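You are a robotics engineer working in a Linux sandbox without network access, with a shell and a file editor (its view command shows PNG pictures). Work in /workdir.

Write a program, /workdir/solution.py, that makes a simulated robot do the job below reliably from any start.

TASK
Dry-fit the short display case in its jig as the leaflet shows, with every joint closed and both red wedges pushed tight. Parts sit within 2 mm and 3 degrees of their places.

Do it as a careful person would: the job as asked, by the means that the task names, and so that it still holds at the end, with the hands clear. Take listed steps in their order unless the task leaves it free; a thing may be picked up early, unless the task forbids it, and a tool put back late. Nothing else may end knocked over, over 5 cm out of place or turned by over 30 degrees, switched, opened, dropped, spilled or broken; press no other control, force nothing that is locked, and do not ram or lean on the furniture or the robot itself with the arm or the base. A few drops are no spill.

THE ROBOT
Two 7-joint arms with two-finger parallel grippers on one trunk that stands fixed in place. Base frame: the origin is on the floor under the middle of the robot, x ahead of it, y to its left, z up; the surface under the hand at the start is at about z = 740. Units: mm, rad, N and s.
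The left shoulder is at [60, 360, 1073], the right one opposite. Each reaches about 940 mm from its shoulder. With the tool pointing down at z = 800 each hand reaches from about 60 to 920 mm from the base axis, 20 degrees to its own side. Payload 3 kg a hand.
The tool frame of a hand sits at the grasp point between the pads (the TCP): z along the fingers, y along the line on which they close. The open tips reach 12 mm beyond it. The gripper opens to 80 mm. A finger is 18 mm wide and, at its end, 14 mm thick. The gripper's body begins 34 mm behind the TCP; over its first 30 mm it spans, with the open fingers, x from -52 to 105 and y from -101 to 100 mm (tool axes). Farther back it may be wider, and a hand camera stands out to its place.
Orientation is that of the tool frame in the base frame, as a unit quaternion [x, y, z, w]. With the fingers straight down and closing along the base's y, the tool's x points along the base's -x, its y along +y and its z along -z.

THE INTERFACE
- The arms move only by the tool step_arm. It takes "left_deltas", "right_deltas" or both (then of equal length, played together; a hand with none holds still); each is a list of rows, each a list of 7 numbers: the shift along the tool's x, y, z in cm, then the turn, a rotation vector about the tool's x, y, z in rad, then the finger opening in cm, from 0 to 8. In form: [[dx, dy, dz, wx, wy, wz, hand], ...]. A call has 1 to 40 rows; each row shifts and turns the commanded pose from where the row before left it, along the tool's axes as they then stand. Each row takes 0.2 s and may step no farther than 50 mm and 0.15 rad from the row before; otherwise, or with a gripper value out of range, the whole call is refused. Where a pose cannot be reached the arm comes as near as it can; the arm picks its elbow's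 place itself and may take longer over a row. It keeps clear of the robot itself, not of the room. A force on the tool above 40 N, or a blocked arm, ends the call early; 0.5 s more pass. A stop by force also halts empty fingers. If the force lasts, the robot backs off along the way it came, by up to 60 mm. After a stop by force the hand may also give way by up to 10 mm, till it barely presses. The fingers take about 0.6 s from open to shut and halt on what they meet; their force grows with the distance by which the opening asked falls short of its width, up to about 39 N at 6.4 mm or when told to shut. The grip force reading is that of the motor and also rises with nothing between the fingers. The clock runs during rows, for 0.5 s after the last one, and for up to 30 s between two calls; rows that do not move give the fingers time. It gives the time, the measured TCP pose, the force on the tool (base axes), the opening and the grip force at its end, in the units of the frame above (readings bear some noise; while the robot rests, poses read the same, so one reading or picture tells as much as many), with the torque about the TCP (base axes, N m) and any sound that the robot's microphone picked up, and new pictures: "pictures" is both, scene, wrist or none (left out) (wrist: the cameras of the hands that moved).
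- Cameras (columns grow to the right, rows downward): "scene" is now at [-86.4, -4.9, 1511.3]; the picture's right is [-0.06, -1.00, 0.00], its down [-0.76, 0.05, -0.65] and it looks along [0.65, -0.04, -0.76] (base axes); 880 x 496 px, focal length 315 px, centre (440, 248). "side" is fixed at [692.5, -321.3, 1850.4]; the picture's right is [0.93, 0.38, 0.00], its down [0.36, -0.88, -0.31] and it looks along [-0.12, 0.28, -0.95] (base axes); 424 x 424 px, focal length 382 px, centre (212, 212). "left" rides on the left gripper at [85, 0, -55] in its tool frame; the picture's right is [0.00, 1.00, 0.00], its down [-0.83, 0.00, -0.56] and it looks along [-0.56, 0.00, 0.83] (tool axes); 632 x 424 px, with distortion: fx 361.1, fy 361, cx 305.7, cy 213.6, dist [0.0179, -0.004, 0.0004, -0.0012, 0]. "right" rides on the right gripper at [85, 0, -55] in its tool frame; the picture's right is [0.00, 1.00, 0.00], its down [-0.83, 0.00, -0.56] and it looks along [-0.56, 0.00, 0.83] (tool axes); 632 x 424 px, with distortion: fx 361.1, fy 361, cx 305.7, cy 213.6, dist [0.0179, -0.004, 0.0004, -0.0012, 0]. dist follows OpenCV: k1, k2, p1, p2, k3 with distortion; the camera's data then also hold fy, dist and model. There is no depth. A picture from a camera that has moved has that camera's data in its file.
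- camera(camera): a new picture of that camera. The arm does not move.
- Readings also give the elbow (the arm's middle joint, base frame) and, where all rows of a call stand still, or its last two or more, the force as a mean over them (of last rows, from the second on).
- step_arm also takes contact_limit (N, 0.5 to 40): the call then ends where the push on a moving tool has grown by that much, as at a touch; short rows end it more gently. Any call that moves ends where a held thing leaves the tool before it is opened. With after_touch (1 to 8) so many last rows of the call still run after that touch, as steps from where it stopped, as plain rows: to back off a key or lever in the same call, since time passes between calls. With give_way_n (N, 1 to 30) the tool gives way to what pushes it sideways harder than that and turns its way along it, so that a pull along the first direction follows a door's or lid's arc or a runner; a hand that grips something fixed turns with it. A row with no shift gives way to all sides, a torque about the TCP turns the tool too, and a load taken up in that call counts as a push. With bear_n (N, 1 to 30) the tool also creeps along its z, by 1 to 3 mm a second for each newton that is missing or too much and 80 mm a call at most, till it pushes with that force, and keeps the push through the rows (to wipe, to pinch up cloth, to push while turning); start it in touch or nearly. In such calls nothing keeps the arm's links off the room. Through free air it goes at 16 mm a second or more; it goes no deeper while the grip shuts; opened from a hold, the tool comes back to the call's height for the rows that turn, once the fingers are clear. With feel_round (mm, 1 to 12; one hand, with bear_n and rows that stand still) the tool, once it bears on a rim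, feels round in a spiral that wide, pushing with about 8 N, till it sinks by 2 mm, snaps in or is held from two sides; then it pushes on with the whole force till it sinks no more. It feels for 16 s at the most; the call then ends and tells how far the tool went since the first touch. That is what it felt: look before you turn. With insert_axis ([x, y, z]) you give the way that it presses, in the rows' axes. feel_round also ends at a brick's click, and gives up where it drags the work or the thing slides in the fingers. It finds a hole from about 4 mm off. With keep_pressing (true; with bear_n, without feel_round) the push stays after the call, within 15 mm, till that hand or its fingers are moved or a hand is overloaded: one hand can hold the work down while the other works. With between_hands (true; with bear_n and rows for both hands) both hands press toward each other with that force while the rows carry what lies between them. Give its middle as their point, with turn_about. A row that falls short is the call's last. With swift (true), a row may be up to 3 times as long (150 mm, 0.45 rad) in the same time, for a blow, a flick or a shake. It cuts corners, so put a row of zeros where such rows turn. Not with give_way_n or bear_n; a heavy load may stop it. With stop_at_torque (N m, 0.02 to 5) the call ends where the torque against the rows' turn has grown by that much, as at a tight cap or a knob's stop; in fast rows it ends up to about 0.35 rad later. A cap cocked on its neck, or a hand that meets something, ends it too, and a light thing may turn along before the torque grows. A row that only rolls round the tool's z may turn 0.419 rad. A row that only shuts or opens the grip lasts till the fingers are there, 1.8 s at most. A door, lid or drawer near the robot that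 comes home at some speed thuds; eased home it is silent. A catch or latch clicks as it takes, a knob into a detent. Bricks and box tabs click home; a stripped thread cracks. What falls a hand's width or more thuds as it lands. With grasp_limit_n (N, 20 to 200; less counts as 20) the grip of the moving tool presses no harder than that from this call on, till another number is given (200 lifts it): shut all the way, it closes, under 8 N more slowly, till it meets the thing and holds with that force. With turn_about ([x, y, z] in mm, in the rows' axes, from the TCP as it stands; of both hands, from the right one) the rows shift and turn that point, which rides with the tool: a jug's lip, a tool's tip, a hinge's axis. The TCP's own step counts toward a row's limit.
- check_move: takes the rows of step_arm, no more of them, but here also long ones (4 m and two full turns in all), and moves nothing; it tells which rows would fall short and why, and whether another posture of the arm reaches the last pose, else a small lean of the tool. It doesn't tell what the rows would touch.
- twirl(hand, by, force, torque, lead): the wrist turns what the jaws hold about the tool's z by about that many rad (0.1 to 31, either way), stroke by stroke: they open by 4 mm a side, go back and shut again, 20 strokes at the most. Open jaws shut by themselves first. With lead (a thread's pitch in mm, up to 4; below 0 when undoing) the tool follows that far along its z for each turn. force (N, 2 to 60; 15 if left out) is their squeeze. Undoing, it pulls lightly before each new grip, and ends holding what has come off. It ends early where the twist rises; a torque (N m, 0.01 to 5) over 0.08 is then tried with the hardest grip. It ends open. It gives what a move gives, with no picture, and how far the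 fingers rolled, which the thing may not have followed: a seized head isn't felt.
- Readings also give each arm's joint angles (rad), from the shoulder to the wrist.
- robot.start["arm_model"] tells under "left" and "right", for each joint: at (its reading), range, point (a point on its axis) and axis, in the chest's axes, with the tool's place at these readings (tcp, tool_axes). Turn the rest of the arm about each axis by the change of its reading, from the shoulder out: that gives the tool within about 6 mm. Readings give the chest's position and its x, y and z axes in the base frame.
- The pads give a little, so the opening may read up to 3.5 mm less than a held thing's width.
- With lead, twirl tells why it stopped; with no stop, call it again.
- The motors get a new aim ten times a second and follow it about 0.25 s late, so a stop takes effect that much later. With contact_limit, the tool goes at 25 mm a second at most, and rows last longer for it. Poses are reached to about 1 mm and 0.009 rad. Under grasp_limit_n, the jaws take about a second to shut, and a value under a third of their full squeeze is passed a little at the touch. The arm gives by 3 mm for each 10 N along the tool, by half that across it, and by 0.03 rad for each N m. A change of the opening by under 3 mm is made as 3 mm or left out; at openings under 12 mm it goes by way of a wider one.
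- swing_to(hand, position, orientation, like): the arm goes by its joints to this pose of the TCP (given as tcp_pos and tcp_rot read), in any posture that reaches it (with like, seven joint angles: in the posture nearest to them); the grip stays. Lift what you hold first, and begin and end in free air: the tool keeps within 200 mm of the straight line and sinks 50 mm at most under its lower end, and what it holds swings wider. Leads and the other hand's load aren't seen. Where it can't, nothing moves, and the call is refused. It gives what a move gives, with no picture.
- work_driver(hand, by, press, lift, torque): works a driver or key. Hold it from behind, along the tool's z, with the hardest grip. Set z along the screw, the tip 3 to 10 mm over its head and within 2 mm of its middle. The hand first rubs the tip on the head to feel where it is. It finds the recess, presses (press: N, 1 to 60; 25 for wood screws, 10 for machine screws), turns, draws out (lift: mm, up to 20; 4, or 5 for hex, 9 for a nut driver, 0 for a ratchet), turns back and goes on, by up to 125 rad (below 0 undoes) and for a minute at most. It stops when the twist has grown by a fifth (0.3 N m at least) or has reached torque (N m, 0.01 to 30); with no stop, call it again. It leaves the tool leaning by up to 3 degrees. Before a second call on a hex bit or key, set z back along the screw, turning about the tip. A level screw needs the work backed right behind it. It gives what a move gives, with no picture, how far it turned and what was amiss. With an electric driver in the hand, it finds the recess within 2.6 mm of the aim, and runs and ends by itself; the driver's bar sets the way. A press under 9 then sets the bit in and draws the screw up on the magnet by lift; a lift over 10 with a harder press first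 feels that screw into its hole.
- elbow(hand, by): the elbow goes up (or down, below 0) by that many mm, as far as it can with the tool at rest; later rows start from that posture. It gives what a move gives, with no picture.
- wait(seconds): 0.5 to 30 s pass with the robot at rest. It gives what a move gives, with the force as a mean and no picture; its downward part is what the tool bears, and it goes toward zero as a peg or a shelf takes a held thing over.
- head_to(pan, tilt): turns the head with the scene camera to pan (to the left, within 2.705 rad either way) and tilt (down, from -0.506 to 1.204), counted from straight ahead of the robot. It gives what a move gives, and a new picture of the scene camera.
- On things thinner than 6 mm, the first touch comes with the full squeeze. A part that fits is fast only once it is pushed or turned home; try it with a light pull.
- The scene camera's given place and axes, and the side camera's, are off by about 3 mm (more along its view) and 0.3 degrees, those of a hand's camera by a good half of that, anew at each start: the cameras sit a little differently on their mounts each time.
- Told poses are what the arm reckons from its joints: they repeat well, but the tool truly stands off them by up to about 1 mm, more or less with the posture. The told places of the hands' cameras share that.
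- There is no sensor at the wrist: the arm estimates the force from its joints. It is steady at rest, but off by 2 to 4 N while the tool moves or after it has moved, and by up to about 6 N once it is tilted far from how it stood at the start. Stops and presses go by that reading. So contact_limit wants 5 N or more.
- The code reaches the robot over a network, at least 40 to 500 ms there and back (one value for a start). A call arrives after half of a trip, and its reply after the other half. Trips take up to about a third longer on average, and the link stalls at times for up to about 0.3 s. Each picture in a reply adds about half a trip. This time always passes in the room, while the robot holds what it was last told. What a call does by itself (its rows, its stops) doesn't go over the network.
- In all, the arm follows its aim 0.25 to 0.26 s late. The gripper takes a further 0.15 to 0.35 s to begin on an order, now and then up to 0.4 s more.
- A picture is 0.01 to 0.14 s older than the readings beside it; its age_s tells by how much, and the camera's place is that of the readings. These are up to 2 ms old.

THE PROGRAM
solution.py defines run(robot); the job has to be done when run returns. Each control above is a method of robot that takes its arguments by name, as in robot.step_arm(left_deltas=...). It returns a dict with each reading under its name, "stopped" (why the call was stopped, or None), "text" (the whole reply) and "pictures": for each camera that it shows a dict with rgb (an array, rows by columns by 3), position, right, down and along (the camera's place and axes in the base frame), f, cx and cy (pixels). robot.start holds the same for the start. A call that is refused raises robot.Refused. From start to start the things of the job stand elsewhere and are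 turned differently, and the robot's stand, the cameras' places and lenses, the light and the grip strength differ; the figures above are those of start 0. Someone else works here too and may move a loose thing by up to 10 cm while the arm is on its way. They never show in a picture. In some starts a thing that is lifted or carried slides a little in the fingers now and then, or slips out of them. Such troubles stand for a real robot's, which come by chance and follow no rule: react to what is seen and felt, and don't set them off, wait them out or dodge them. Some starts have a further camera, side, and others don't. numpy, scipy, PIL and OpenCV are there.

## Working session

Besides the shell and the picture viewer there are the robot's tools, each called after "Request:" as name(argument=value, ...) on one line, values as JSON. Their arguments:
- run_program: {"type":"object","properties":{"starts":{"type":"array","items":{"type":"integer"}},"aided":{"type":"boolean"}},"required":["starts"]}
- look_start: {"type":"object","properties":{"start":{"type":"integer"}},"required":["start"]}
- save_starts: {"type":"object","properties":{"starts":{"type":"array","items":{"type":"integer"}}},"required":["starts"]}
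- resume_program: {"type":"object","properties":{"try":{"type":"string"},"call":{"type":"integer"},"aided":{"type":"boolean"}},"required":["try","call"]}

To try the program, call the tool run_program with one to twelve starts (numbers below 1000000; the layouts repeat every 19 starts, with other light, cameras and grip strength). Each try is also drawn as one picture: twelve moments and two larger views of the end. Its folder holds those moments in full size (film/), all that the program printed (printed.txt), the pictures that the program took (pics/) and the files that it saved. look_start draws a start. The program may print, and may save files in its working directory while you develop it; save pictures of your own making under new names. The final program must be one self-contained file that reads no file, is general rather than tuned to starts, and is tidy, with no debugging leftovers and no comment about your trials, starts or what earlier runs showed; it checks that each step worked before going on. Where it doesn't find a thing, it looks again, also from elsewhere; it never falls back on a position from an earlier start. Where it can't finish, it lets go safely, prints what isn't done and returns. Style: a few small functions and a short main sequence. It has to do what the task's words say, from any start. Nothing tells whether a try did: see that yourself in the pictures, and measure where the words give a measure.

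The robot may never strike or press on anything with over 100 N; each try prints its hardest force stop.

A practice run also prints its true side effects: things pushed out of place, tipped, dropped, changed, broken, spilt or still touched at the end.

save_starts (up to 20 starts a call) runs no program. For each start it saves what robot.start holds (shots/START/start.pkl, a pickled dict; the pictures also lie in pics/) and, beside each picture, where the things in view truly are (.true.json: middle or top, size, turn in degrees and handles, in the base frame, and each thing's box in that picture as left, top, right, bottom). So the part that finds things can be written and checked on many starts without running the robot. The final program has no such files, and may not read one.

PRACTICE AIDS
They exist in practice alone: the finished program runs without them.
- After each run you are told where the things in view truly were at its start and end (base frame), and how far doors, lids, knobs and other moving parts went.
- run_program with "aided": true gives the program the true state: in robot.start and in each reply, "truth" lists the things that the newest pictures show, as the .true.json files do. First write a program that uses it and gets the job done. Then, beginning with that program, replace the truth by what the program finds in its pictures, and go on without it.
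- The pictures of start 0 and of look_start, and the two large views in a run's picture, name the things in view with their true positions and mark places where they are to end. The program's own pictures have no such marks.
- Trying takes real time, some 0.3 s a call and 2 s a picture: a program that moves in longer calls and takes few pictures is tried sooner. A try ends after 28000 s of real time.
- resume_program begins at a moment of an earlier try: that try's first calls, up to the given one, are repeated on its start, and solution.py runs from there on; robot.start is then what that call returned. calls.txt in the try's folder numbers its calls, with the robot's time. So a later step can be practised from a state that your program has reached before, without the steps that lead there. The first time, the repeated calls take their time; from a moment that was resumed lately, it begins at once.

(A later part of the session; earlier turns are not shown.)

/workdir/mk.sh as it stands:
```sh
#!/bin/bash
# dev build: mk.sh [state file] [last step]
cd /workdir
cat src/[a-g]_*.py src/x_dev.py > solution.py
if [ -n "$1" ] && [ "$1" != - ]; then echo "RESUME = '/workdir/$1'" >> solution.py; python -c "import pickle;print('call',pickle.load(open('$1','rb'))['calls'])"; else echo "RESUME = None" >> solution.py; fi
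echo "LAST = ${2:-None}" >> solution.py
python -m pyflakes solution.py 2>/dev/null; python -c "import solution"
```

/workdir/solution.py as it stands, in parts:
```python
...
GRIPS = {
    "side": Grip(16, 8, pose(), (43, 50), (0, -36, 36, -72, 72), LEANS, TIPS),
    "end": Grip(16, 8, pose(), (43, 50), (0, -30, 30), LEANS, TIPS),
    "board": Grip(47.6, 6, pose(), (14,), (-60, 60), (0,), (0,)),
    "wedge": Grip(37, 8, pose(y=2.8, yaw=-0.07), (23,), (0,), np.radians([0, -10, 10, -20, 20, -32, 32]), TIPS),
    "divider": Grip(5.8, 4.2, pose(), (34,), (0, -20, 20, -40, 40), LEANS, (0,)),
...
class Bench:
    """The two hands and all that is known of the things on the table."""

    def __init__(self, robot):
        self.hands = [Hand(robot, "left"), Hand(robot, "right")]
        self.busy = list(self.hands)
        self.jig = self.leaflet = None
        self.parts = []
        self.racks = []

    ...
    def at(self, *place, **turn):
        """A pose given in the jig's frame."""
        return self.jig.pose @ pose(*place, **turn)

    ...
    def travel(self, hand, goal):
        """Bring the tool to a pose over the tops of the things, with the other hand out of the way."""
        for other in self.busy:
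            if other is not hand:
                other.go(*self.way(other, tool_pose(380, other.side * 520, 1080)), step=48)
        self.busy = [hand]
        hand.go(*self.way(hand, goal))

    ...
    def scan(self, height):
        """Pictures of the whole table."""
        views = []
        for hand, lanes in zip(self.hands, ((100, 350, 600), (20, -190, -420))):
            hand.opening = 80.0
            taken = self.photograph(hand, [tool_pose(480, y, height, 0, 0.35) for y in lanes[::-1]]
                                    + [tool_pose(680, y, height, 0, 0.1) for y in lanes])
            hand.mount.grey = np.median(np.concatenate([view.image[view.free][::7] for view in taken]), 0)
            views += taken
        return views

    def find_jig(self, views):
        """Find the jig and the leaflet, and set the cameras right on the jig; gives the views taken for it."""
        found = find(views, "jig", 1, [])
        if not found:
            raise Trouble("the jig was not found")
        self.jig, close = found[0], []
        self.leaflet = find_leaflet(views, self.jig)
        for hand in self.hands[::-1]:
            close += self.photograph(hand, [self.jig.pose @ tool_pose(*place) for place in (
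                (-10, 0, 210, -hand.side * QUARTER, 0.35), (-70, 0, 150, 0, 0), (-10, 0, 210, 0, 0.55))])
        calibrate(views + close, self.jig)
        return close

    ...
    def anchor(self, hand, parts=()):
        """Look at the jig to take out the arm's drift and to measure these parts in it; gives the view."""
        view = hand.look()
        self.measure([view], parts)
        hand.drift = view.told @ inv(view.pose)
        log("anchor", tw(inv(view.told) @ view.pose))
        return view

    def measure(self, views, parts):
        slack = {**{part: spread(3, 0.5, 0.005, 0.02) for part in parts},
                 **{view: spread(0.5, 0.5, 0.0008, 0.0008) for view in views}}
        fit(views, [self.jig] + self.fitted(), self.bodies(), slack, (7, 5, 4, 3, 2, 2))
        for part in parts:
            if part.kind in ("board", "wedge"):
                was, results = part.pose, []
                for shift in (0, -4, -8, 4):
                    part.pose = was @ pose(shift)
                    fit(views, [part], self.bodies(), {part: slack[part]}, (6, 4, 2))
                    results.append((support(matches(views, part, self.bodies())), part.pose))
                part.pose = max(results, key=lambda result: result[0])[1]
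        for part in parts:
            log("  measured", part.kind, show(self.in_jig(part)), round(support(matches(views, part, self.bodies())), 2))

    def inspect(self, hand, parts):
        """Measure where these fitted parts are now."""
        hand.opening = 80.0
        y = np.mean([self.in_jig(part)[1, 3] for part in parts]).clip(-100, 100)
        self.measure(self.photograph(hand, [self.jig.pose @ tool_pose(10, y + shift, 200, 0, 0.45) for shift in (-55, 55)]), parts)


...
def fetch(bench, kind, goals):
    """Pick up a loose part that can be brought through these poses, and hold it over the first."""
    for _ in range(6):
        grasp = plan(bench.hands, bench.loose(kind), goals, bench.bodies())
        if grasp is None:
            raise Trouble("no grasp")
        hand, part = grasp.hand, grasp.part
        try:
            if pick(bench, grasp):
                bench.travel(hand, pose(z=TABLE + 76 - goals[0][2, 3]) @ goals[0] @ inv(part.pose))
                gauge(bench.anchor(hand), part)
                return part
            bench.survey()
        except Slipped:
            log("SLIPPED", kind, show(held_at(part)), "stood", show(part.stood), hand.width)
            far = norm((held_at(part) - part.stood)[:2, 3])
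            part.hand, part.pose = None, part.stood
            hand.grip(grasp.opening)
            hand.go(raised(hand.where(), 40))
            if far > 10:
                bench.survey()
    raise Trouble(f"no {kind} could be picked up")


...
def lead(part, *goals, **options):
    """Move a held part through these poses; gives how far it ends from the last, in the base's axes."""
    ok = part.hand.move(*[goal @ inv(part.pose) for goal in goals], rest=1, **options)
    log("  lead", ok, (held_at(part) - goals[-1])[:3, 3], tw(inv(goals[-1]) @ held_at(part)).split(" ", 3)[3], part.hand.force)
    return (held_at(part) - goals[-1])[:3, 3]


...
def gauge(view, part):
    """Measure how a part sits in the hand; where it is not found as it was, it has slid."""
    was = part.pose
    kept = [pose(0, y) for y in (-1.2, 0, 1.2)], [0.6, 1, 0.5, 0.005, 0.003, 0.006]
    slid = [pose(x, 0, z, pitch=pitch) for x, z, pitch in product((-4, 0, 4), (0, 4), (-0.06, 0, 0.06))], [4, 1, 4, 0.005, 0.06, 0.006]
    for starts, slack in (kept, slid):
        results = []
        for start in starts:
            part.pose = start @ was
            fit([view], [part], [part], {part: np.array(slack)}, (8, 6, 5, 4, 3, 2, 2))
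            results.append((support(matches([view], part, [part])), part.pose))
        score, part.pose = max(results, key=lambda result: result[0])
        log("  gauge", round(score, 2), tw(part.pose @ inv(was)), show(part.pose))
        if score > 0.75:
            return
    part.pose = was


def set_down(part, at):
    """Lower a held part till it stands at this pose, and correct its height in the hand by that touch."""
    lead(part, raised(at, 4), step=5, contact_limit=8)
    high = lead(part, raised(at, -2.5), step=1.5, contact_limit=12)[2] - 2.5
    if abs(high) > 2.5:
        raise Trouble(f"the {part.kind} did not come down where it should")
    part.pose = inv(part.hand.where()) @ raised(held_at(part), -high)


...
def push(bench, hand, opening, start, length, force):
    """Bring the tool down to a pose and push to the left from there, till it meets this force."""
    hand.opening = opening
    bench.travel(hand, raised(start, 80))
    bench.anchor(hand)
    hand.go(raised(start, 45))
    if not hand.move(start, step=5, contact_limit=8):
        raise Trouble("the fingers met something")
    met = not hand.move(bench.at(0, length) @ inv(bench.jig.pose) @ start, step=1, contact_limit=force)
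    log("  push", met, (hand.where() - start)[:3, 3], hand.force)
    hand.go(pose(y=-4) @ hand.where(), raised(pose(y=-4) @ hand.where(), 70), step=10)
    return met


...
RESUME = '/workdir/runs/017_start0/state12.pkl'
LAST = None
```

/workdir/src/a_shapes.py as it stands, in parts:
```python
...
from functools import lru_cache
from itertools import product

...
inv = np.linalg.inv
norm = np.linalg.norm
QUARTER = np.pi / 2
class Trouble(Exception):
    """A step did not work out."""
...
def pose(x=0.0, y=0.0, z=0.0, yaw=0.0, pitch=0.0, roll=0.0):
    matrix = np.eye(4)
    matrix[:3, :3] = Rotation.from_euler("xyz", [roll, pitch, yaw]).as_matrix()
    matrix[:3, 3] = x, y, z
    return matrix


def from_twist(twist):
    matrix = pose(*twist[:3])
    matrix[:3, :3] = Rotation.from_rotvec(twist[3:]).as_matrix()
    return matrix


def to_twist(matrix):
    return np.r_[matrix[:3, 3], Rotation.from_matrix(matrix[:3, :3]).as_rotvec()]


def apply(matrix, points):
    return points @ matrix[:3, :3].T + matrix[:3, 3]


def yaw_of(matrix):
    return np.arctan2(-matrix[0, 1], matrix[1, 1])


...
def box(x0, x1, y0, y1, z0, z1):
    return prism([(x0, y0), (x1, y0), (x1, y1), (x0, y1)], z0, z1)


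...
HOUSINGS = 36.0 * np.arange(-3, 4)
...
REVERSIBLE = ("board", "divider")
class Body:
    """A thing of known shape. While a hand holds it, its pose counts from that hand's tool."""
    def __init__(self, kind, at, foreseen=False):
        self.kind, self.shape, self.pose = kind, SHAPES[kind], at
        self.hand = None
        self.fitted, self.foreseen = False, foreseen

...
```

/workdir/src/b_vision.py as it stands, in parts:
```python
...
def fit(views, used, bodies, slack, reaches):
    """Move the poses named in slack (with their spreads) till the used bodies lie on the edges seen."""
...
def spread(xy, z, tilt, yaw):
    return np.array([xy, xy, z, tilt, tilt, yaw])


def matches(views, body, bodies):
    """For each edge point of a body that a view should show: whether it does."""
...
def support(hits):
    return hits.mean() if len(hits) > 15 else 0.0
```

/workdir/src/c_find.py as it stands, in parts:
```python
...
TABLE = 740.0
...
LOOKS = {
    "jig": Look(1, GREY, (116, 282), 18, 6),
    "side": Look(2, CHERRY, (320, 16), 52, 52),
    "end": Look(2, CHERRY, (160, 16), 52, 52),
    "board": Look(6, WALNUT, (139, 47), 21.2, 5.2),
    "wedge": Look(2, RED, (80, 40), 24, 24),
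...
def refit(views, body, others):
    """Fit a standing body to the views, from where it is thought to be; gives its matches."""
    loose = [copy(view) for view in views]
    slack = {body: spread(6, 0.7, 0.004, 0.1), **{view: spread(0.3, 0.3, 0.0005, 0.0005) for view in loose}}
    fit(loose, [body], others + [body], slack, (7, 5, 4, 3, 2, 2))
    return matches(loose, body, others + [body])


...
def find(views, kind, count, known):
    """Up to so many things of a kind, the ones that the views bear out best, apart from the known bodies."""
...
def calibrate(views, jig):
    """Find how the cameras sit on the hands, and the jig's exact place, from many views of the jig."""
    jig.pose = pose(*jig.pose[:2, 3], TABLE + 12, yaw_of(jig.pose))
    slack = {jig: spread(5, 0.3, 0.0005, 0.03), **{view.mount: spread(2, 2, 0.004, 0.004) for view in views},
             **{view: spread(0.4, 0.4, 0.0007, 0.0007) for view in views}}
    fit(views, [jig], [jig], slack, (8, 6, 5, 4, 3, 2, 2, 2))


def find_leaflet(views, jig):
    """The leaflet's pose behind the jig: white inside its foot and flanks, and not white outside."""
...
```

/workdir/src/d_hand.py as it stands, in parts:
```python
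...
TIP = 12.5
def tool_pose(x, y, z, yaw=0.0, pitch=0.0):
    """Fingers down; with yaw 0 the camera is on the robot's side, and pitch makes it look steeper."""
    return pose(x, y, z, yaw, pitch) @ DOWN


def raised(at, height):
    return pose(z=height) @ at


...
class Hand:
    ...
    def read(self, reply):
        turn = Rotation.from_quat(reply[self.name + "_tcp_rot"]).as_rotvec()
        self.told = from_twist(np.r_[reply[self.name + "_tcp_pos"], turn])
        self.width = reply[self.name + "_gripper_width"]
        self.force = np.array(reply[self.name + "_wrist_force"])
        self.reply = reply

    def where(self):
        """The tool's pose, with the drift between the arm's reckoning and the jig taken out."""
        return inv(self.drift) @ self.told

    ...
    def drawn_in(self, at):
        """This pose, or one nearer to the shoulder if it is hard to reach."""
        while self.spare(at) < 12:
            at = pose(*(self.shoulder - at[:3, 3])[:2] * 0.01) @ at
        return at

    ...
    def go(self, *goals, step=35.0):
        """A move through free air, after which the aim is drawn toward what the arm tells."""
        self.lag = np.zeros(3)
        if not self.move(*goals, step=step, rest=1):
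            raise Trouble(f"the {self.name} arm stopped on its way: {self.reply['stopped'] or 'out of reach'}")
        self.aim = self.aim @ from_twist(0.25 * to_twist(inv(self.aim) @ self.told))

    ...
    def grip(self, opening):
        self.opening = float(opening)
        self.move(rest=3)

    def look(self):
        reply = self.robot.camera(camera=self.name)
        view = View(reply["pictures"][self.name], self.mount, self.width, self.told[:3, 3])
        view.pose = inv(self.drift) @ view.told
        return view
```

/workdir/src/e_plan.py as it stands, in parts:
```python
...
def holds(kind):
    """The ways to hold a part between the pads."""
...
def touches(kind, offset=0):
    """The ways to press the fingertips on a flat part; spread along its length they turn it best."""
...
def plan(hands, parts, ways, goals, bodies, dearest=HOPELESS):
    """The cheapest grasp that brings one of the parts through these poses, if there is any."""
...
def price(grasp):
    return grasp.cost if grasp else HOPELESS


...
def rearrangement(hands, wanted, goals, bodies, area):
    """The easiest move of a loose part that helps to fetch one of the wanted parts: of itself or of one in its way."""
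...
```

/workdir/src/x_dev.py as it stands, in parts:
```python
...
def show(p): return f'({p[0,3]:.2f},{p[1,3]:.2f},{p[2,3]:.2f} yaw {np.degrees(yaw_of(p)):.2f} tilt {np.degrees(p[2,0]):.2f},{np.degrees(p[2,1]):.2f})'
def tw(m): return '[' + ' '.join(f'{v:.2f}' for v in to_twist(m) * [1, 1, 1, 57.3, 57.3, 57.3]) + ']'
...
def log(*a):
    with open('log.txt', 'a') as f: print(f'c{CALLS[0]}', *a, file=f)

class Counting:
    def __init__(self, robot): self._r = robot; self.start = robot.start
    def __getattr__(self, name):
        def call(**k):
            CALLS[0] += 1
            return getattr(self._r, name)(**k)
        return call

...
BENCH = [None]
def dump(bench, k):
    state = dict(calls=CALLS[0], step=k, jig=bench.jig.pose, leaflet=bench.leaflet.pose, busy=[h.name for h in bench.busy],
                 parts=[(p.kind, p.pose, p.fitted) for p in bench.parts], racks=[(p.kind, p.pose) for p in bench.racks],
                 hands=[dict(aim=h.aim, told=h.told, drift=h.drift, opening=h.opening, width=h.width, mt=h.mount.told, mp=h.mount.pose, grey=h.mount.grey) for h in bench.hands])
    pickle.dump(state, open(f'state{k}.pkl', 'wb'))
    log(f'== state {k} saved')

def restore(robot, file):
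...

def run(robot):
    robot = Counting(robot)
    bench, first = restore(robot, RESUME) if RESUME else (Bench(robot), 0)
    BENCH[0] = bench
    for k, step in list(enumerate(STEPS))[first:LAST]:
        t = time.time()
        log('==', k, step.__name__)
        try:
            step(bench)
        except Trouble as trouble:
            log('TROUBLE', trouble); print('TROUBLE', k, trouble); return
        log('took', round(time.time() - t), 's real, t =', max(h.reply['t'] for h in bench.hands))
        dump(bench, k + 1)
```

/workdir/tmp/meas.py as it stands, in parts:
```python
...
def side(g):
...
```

```bash
cd /workdir && cat > src/f_bench.py <<'EOF'

# ---------------------------------------------------------------- the bench

CLEAR = TABLE + 76
CRUISE = 865.0


class Bench:
    """The two hands and all that is known of the things on the table."""

    def __init__(self, robot):
        self.hands = [Hand(robot, "left"), Hand(robot, "right")]
        self.busy = list(self.hands)
        self.jig = self.leaflet = None
        self.parts, self.racks = [], []

    def bodies(self):
        return [self.jig, self.leaflet] + self.parts

    def obstacles(self):
        return self.bodies() + self.racks

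    def loose(self, kind):
        return [part for part in self.parts if part.kind == kind and not part.fitted]

    def fitted(self, *kinds):
        """The parts that are in the jig, in the order in which they came."""
        return [part for part in self.parts if part.fitted and part.kind in (kinds or GRIPS)]

    def at(self, *place, **turn):
        """A pose given in the jig's frame."""
        return self.jig.pose @ pose(*place, **turn)

    def in_jig(self, part):
        return inv(self.jig.pose) @ part.pose

    def frame_to_come(self):
        return [Body("side", self.at(72, 0, 0, -QUARTER), True), Body("end", self.at(0, 152), True),
                Body("end", self.at(0, -152), True)]

    def area(self):
        """The outline of the bench top round the jig."""
        return np.float32(apply(self.jig.pose, box(-175, 420, -590, 590, 0, 0))[:4, :2])

    def travel(self, hand, goal):
        """Bring the tool to a pose over the tops of the things, with the other hand out of the way."""
        for other in self.busy:
            if other is not hand:
                other.go(*self.way(other, tool_pose(380, other.side * 520, 1080)), step=48)
        self.busy = [hand]
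        hand.go(*self.way(hand, goal))

    def way(self, hand, goal):
        """Poses that lead up, back from the leaflet, across and down again."""
        start, level, swing = inv(hand.drift) @ hand.aim, CRUISE, 150
        for part in self.parts:
            if part.hand is hand:
                level = CLEAR + max(inv(part.pose)[2, 3], TIP)
                swing = max(swing, abs(inv(part.pose)[0, 3]) + part.shape.high[0] + 15)
        high = [hand.drawn_in(raised(at, max(level - at[2, 3], 0))) for at in (start, goal)]
        if self.leaflet is None or norm(to_twist(inv(start) @ goal) * [1, 1, 0, 300, 300, 300]) < 60:
            return [*high, goal]
        limit = self.leaflet.pose[0, 3] - swing
        back = [pose(min(limit + max(at[2, 3] - CRUISE, 0) / 2 - at[0, 3], 0)) @ at for at in high]
        return [high[0], *back, high[1], goal]

    def photograph(self, hand, poses):
        views = []
        hand.drift, hand.opening = np.eye(4), 80.0
        for at in poses:
            self.travel(hand, hand.drawn_in(at))
            views.append(hand.look())
        return views

    def scan(self, height):
        """Pictures of the whole table."""
        views = []
        for hand, lanes in zip(self.hands, ((100, 350, 600), (20, -190, -420))):
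            taken = self.photograph(hand, [tool_pose(480, y, height, 0, 0.35) for y in lanes[::-1]]
                                    + [tool_pose(680, y, height, 0, 0.1) for y in lanes])
            hand.mount.grey = np.median(np.concatenate([view.image[view.free][::7] for view in taken]), 0)
            views += taken
        return views

    def find_jig(self, views):
        """Find the jig and the leaflet, and set the cameras right on the jig; gives the views taken for it."""
        found = find(views, "jig", 1, [])
        if not found:
            raise Trouble("the jig was not found")
        self.jig, close = found[0], []
        self.leaflet = find_leaflet(views, self.jig)
        for hand in self.hands[::-1]:
            close += self.photograph(hand, [self.jig.pose @ tool_pose(*place) for place in (
                (-10, 0, 210, -hand.side * QUARTER, 0.35), (-70, 0, 150, 0, 0), (-10, 0, 210, 0, 0.55))])
        calibrate(views + close, self.jig)
        return close

    def survey(self, height=1060):
        """Find all the parts that are not in the jig yet."""
        views = self.scan(height)
        if self.jig is None:
            views += self.find_jig(views)
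        self.parts = self.fitted()
        for kind in GRIPS:
            missing = LOOKS[kind].count - len(self.fitted(kind))
            self.parts += find(views, kind, missing, self.bodies()) if missing else []
        log("found", [(p.kind[0], round(p.score, 2)) for p in self.parts if not p.fitted and p.score < 0.85], len(self.parts))
        self.racks += [Body(part.kind + " rack", part.pose) for kind in REVERSIBLE for part in self.loose(kind)]

    def anchor(self, hand, parts=()):
        """Look at the jig to take out the arm's drift and to measure these parts in it; gives the view."""
        view = hand.look()
        self.measure([view], parts)
        hand.drift = view.told @ inv(view.pose)
        log("anchor", tw(inv(view.told) @ view.pose))
        return view

    def measure(self, views, parts):
        slack = {**{part: spread(3, 0.5, 0.005, 0.02) for part in parts},
                 **{view: spread(0.5, 0.5, 0.0008, 0.0008) for view in views}}
        fit(views, [self.jig] + self.fitted(), self.bodies(), slack, (7, 5, 4, 3, 2, 2))
        for part in parts:
            if part.kind in ("board", "wedge"):
                was, results = part.pose, []
                for shift in (0, -4, -8, 4):
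                    part.pose = was @ pose(shift)
                    fit(views, [part], self.bodies(), {part: slack[part]}, (6, 4, 2))
                    results.append((support(matches(views, part, self.bodies())), part.pose))
                part.pose = max(results, key=lambda result: result[0])[1]
        for part in parts: log("  measured", part.kind, show(self.in_jig(part)), round(support(matches(views, part, self.bodies())), 2))

    def inspect(self, hand, parts):
        """Measure where these fitted parts are now."""
        y = np.mean([self.in_jig(part)[1, 3] for part in parts]).clip(-100, 100)
        self.measure(self.photograph(hand, [self.jig.pose @ tool_pose(10, y + shift, 200, 0, 0.45)
                                            for shift in (-55, 55)]), parts)


# ---------------------------------------------------------------- handling parts

def sight(bench, grasp):
    """Look at a loose part from above its grasp; gives the tool's pose for that grasp."""
    part, was = grasp.part, grasp.part.pose
    views = bench.photograph(grasp.hand, [raised(was @ grasp.way.pick @ pose(20), 105)])
    score = support(refit(views, part, [body for body in bench.bodies() if body is not part]))
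    log("sight", describe(grasp), show(part.pose), round(score, 2), "moved", tw(inv(was) @ part.pose))
    if score < 0.6:
        raise Trouble(f"the {part.kind} is no longer where it was")
    return part.pose @ grasp.way.pick


def pick(bench, grasp):
    """Grip a part and lift it."""
    hand, part, at = grasp.hand, grasp.part, sight(bench, grasp)
    hand.opening = grasp.way.opening
    hand.go(hand.drawn_in(raised(at, 90)), raised(at, 60), step=10)
    if not hand.move(at, step=5, rest=1, contact_limit=8):
        raise Trouble(f"the fingers met something on their way to the {part.kind}")
    hand.grip(0)
    log("  gripped", hand.width, hand.force, tw(inv(at) @ hand.told))
    if abs(hand.width - GRIPS[part.kind].width) > 0.12 * GRIPS[part.kind].width + 1.5:
        hand.grip(grasp.way.opening)
        raise Trouble(f"the {part.kind} was not between the fingers")
    missed = from_twist(to_twist(inv(hand.told) @ at) * [1, 0, 1, 0, 1, 0])
    part.hand, part.stood, part.pose = hand, part.pose, missed @ inv(grasp.way.hold)
    hand.go(raised(at, 25), step=8)


def held_at(part):
    return part.hand.where() @ part.pose


def carry(bench, part, goal):
    """Bring a held part over a pose."""
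    bench.travel(part.hand, raised(goal, CLEAR - goal[2, 3]) @ inv(part.pose))


def gauge(view, part):
    """Measure how a part sits in the hand; where it is not found as it was, it has slid."""
    was = part.pose
    kept = [pose(0, y) for y in (-1.2, 0, 1.2)], [0.6, 1, 0.5, 0.005, 0.003, 0.006]
    slid = [pose(x, 0, z, pitch=pitch) for x, z, pitch in product((-4, 0, 4), (0, 4), (-0.06, 0, 0.06))], [4, 1, 4, 0.005, 0.06, 0.006]
    for starts, slack in (kept, slid):
        results = []
        for start in starts:
            part.pose = start @ was
            fit([view], [part], [part], {part: np.array(slack)}, (8, 6, 5, 4, 3, 2, 2))
            results.append((support(matches([view], part, [part])), part.pose))
        score, part.pose = max(results, key=lambda result: result[0])
        log("  gauge", round(score, 2), tw(part.pose @ inv(was)), show(part.pose))
        if score > 0.75:
            return
    part.pose = was


def lead(part, *goals, **options):
    """Move a held part through these poses; gives how far it ends from the last, in the base's axes."""
    ok = part.hand.move(*[goal @ inv(part.pose) for goal in goals], rest=1, **options)
    log("  lead", ok, (held_at(part) - goals[-1])[:3, 3], tw(inv(goals[-1]) @ held_at(part)).split(" ", 3)[3], part.hand.force)
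    return (held_at(part) - goals[-1])[:3, 3]


def steer(part, goals, axes):
    return part.hand.steer([goal @ inv(part.pose) for goal in goals], axes)


def set_down(part, at):
    """Lower a held part till it stands at this pose, and correct its height in the hand by that touch."""
    lead(part, raised(at, 4), step=5, contact_limit=8)
    high = lead(part, raised(at, -2.5), step=1.5, contact_limit=12)[2] - 2.5
    if abs(high) > 3:
        raise Trouble(f"the {part.kind} did not come down where it should")
    part.pose = inv(part.hand.where()) @ raised(held_at(part), -high)


def let_go(bench, part, fitted=True):
    hand = part.hand
    part.pose, part.hand, part.fitted = held_at(part), None, fitted
    bench.parts.append(bench.parts.pop(bench.parts.index(part)))
    hand.grip(GRIPS[part.kind].width + 8)
    hand.go(raised(hand.where(), 35), step=10)
    return hand


def drag(grasp, axes):
    """Press the fingertips on a flat part and draw it through the grasp's poses."""
    hand, part, touch = grasp.hand, grasp.part, grasp.way.hold
    hand.opening, start = grasp.way.opening, part.pose @ touch
    hand.go(hand.drawn_in(raised(start, 60)), raised(start, 30), raised(start, 6), step=10)
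    hand.move(raised(start, -2.5), step=2, rest=1, contact_limit=15)
    depth = (hand.where() - start)[2, 3] - 2.2
    log("  drag", describe(grasp), "touch", round(depth + 2.2, 2), hand.force)
    hand.steer([raised(at @ touch, depth) for at in grasp.goals], axes)
    part.pose = pose(*(hand.where() @ inv(touch))[:2, 3], part.pose[2, 3], yaw_of(grasp.goals[-1]))
    hand.go(raised(hand.where(), 6), raised(hand.where(), 70), step=10)


def relocate(bench, move):
    """Lift or drag a loose part to a better place."""
    log("relocate", describe(move), "to", show(move.goals[-1]))
    if len(move.goals) > 1:
        sight(bench, move)
        drag(move, FREELY)
    else:
        pick(bench, move)
        carry(bench, move.part, move.goals[0])
        set_down(move.part, move.goals[0])
        let_go(bench, move.part, False)


def first_side(bench, goals):
    """Of the two sides, the one to take first so that the other can still be had later."""
    def dearness(order):
        first, second = order
        later = [body for body in bench.obstacles() if body is not first and body.kind != "end"] + bench.frame_to_come()
        return (price(plan(bench.hands, [first], holds("side"), goals, bench.obstacles()))
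                + 1.5 * price(plan(bench.hands, [second], holds("side"), [bench.at(-97, 0, 0, QUARTER)], later)))

    return min(permutations(bench.loose("side")), key=dearness)[0]


def fetch(bench, kind, goals):
    """Pick up a loose part that can be brought through these poses, and hold it over the first."""
    for moves_left in (3, 2, 1, 0):
        wanted = bench.loose(kind)
        if not wanted:
            raise Trouble(f"no {kind} was found")
        if kind == "side" and len(wanted) == 2:
            wanted = [first_side(bench, goals)]
        grasp = plan(bench.hands, wanted, holds(kind), goals, bench.obstacles())
        if price(grasp) < DEAR or not moves_left:
            break
        move = rearrangement(bench.hands, wanted, goals, bench.obstacles() + bench.frame_to_come(), bench.area())
        if price(move) >= price(grasp):
            break
        relocate(bench, move)
    if grasp is None:
        raise Trouble(f"no {kind} can be gripped")
    pick(bench, grasp)
    carry(bench, grasp.part, goals[0])
    gauge(bench.anchor(grasp.hand), grasp.part)
    return grasp.part


def shove(bench, part, goals, axes, offset=0):
    """Drag a flat part in the jig through these poses, and measure where it ends."""
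    ways, bodies = touches(part.kind, offset), bench.obstacles()
    grasp = plan(bench.busy, [part], ways, goals, bodies, DEAR) or plan(bench.hands, [part], ways, goals, bodies)
    if grasp is None:
        raise Trouble(f"the {part.kind} cannot be reached")
    grasp.hand.opening = grasp.way.opening
    bench.travel(grasp.hand, raised(part.pose @ grasp.way.hold, 70))
    bench.anchor(grasp.hand, [part])
    drag(grasp, axes)
    bench.anchor(grasp.hand, [part])


def push(bench, hand, opening, start, length, force):
    """Bring the tool down to a pose and push to the left from there, till it meets this force."""
    hand.opening = opening
    bench.travel(hand, raised(start, 80))
    bench.anchor(hand)
    hand.go(raised(start, 45))
    if not hand.move(start, step=5, contact_limit=8):
        raise Trouble("the fingers met something in the jig")
    met = not hand.move(bench.at(0, length) @ inv(bench.jig.pose) @ start, step=1, contact_limit=force)
    log("  push", met, (hand.where() - start)[:3, 3], hand.force)
    hand.go(pose(y=-4) @ hand.where(), raised(pose(y=-4) @ hand.where(), 70), step=10)
    return met


def recover(bench):
    """Free the hands, and look for the loose parts anew."""
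    for part in bench.parts:
        if part.hand and part.hand.holding(GRIPS[part.kind].width):
            raise Trouble("still holding")
        part.hand = None
    for hand in bench.busy:
        hand.go(raised(hand.where(), 50), step=10)
    bench.survey()
EOF
cat > src/g_steps.py <<'EOF'

# ---------------------------------------------------------------- the leaflet's steps

SIDEWAYS, FREELY = np.array([0, 1, 0]), np.zeros(3)


def far_side(bench):
    start = bench.at(69.5, -3, 0, -QUARTER)
    part = fetch(bench, "side", [start])
    set_down(part, start)
    steer(part, [bench.at(x, -1.2, -0.3, -QUARTER) for x in (71, 74)], SIDEWAYS)
    bench.inspect(let_go(bench, part), [part])


def slide_in(bench, part, x, ys, yaw, axes):
    """Slide a held part forward into its joints, which end at x; ys are the lines to try."""
    for y in ys:
        steer(part, [bench.at(x - back, y, -0.8, yaw) for back in (26, 22, 18)], axes)
        if lead(part, bench.at(x - 12, y, -0.8, yaw), step=1, contact_limit=12)[0] > -2:
            if lead(part, bench.at(x + 2, y, -0.8, yaw), step=1.5, contact_limit=20)[0] > -3.5:
                return
    raise Trouble(f"the {part.kind} does not go into its joint")


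def left_end(bench):
    start = bench.at(-27, 150.5, 0)
    part = fetch(bench, "end", [start])
    set_down(part, start)
    slide_in(bench, part, 0.5, (153.3, 152.6, 153.8), 0, FREELY)
    let_go(bench, part)


def close_corner(bench):
    hand = bench.busy[0]
    push(bench, hand, 0.0, bench.jig.pose @ tool_pose(68, -182, 28), 14, 12)
    bench.inspect(hand, bench.fitted())


def board_line(bench, number):
    return bench.in_jig(bench.fitted("side")[0])[1, 3] + 119.5 - 47.8 * number


def lay_board(bench):
    number = len(bench.fitted("board"))
    start = bench.at(-23 if number else -34, board_line(bench, number) - 1.5, 6)
    part = fetch(bench, "board", [start])
    set_down(part, start)
    let_go(bench, part)


def slide_board(bench):
    y = board_line(bench, len(bench.fitted("board")) - 1)
    log("  goal y", y)
    shove(bench, bench.fitted("board")[-1], [bench.at(x, y, 6) for x in (-17, -12, -7.5, -2.5, 2.5)], SIDEWAYS, 12)


def right_end(bench):
    y = bench.in_jig(bench.fitted("side")[0])[1, 3] - 153.2
    start = bench.at(-27, y - 1, 0, np.pi)
    part = fetch(bench, "end", [start])
    set_down(part, start)
    slide_in(bench, part, 0.5, y + np.array([0, 0.7, -0.7]), np.pi, SIDEWAYS)
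    bench.inspect(let_go(bench, part), bench.fitted("end", "side"))


def near_side(bench):
    tips = [apply(bench.in_jig(end), np.array([[-72, 0, 0], [72, 0, 0]])) for end in bench.fitted("end")]
    y = np.mean([tip[tip[:, 0].argmin(), 1] for tip in tips])
    start = bench.at(-97, y, 0, QUARTER)
    part = fetch(bench, "side", [start])
    set_down(part, start)
    slide_in(bench, part, -71.5, y + np.array([0, 0.7, -0.7]), QUARTER, SIDEWAYS)
    bench.inspect(let_go(bench, part), bench.fitted("end", "side"))


def close_ends(bench):
    hand = bench.hands[1]
    push(bench, hand, 80.0, bench.jig.pose @ tool_pose(0, -126, 29), 14, 20)
    bench.inspect(hand, bench.fitted("end", "side"))


def lay_wedge(bench):
    start = bench.at(-136, (12, -172)[len(bench.fitted("wedge"))], 0, -QUARTER)
    part = fetch(bench, "wedge", [start])
    set_down(part, start)
    let_go(bench, part)


def drive_wedge(bench):
    part = bench.fitted("wedge")[-1]
    block, lane = ((110, 12), (-90, -172))[len(bench.fitted("wedge")) - 1]
    x = bench.in_jig(bench.fitted("side")[1])[0, 3] - 8 - 20.9
    shove(bench, part, [bench.at(x + 0.5, lane, 0, -QUARTER), bench.at(x, block - 8, 0, -QUARTER)], FREELY)
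    hand = bench.busy[0]
    push(bench, hand, 0.0, bench.jig.pose @ tool_pose(x + 2, bench.in_jig(part)[1, 3] - 59, 21), 32, 28)
    part.pose = bench.at(x, (inv(bench.jig.pose) @ hand.where())[1, 3] + 58, 0, -QUARTER)
    bench.inspect(hand, [part] + bench.fitted("end", "side"))


def divider(bench):
    slot = HOUSINGS[len(bench.fitted("divider"))]
    far, near = [apply(side.pose, np.array([side.pose[1, 0] * -slot, -4.8, 52])) for side in bench.fitted("side")]
    rim = pose(*(far + near)[:2] / 2, bench.jig.pose[2, 3] + 52, np.arctan2(*(far - near)[1::-1]))
    home = raised(rim, -40)

    def tilted(angle, y, z):
        return rim @ pose(0, y, z, roll=-angle) @ pose(0, -2.87)

    part = fetch(bench, "divider", [home])
    part.hand.go(raised(tilted(0.2, 0, 0), 10) @ inv(part.pose), step=10)
    lead(part, tilted(0.2, 0, -4), step=2, contact_limit=15)
    lead(part, tilted(0.2, 4, -4.5), step=1.5, contact_limit=20)
    lead(part, tilted(0.1, 3.7, -6), tilted(0, 3.1, -8), step=1.5, contact_limit=20)
    lead(part, raised(home, 4), step=4, contact_limit=15)
    lead(part, raised(home, -3), step=1.5, contact_limit=15)
    let_go(bench, part)


def finish(bench):
    bench.inspect(bench.busy[0], bench.fitted())


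STEPS = ([Bench.survey, far_side, left_end, close_corner] + [lay_board, slide_board] * 6
         + [right_end, near_side, close_ends] + [lay_wedge, drive_wedge] * 2 + [divider] * 7 + [finish])
EOF
python - <<'EOF'
s=open('src/a_shapes.py').read()
s=s.replace("from itertools import product","from itertools import permutations, product")
s=s.replace("        self.hand = None\n        self.fitted","        self.hand = self.stood = None\n        self.fitted")
open('src/a_shapes.py','w').write(s)
s=open('src/d_hand.py').read()
s=s.replace('''    def look(self):''','''    def holding(self, width):
        return self.opening == 0 and abs(self.width - width) < 0.12 * width + 1.5

    def look(self):''')
open('src/d_hand.py','w').write(s)
s=open('src/f_bench.py').read()
s=s.replace("    if abs(hand.width - GRIPS[part.kind].width) > 0.12 * GRIPS[part.kind].width + 1.5:","    if not hand.holding(GRIPS[part.kind].width):")
open('src/f_bench.py','w').write(s)
s=open('src/c_find.py').read()
import re
s=re.sub(r"    best.margin = .*\n","",s)
open('src/c_find.py','w').write(s)
s=open('src/x_dev.py').read()
s=s.replace("class Counting:",'''def describe(g):
    h = inv(GRIPS[g.part.kind].line) @ g.way.hold; tip = np.degrees(norm(to_twist(inv(g.way.hold) @ g.way.pick)[3:])); tip = min(tip, 180 - tip)
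    return f'{g.part.kind} {g.hand.name} {g.cost:.0f} (x{h[0,3]:.0f} z{h[2,3]:.0f} p{np.degrees(np.arcsin(min(1, np.hypot(h[0,2], h[1,2])))):.0f} t{tip:.0f} yaw {np.degrees(yaw_of(g.part.pose @ g.way.pick)):.0f})'

class Counting:''')
s=s[:s.index("def run(robot):")]+'''def run(robot):
    robot = Counting(robot)
    bench, first = restore(robot, RESUME) if RESUME else (Bench(robot), 0)
    BENCH[0] = bench
    for k, step in list(enumerate(STEPS))[first:LAST]:
        t = time.time()
        log('==', k, step.__name__)
        for attempt in range(4):
            try:
                if attempt: recover(bench)
                step(bench)
                break
            except Trouble as trouble:
                held = [(p.kind, show(held_at(p)), 'stood', show(p.stood), p.hand.width) for p in bench.parts if p.hand]
                log('TROUBLE', trouble, held); print('TROUBLE', k, step.__name__, trouble)
                if 'still holding' in str(trouble): return
        else:
            return
        log('took', round(time.time() - t), 's real, t =', max(h.reply['t'] for h in bench.hands))
        dump(bench, k + 1)
'''
open('src/x_dev.py','w').write(s)
EOF
./mk.sh
```

```text
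(no output)
```

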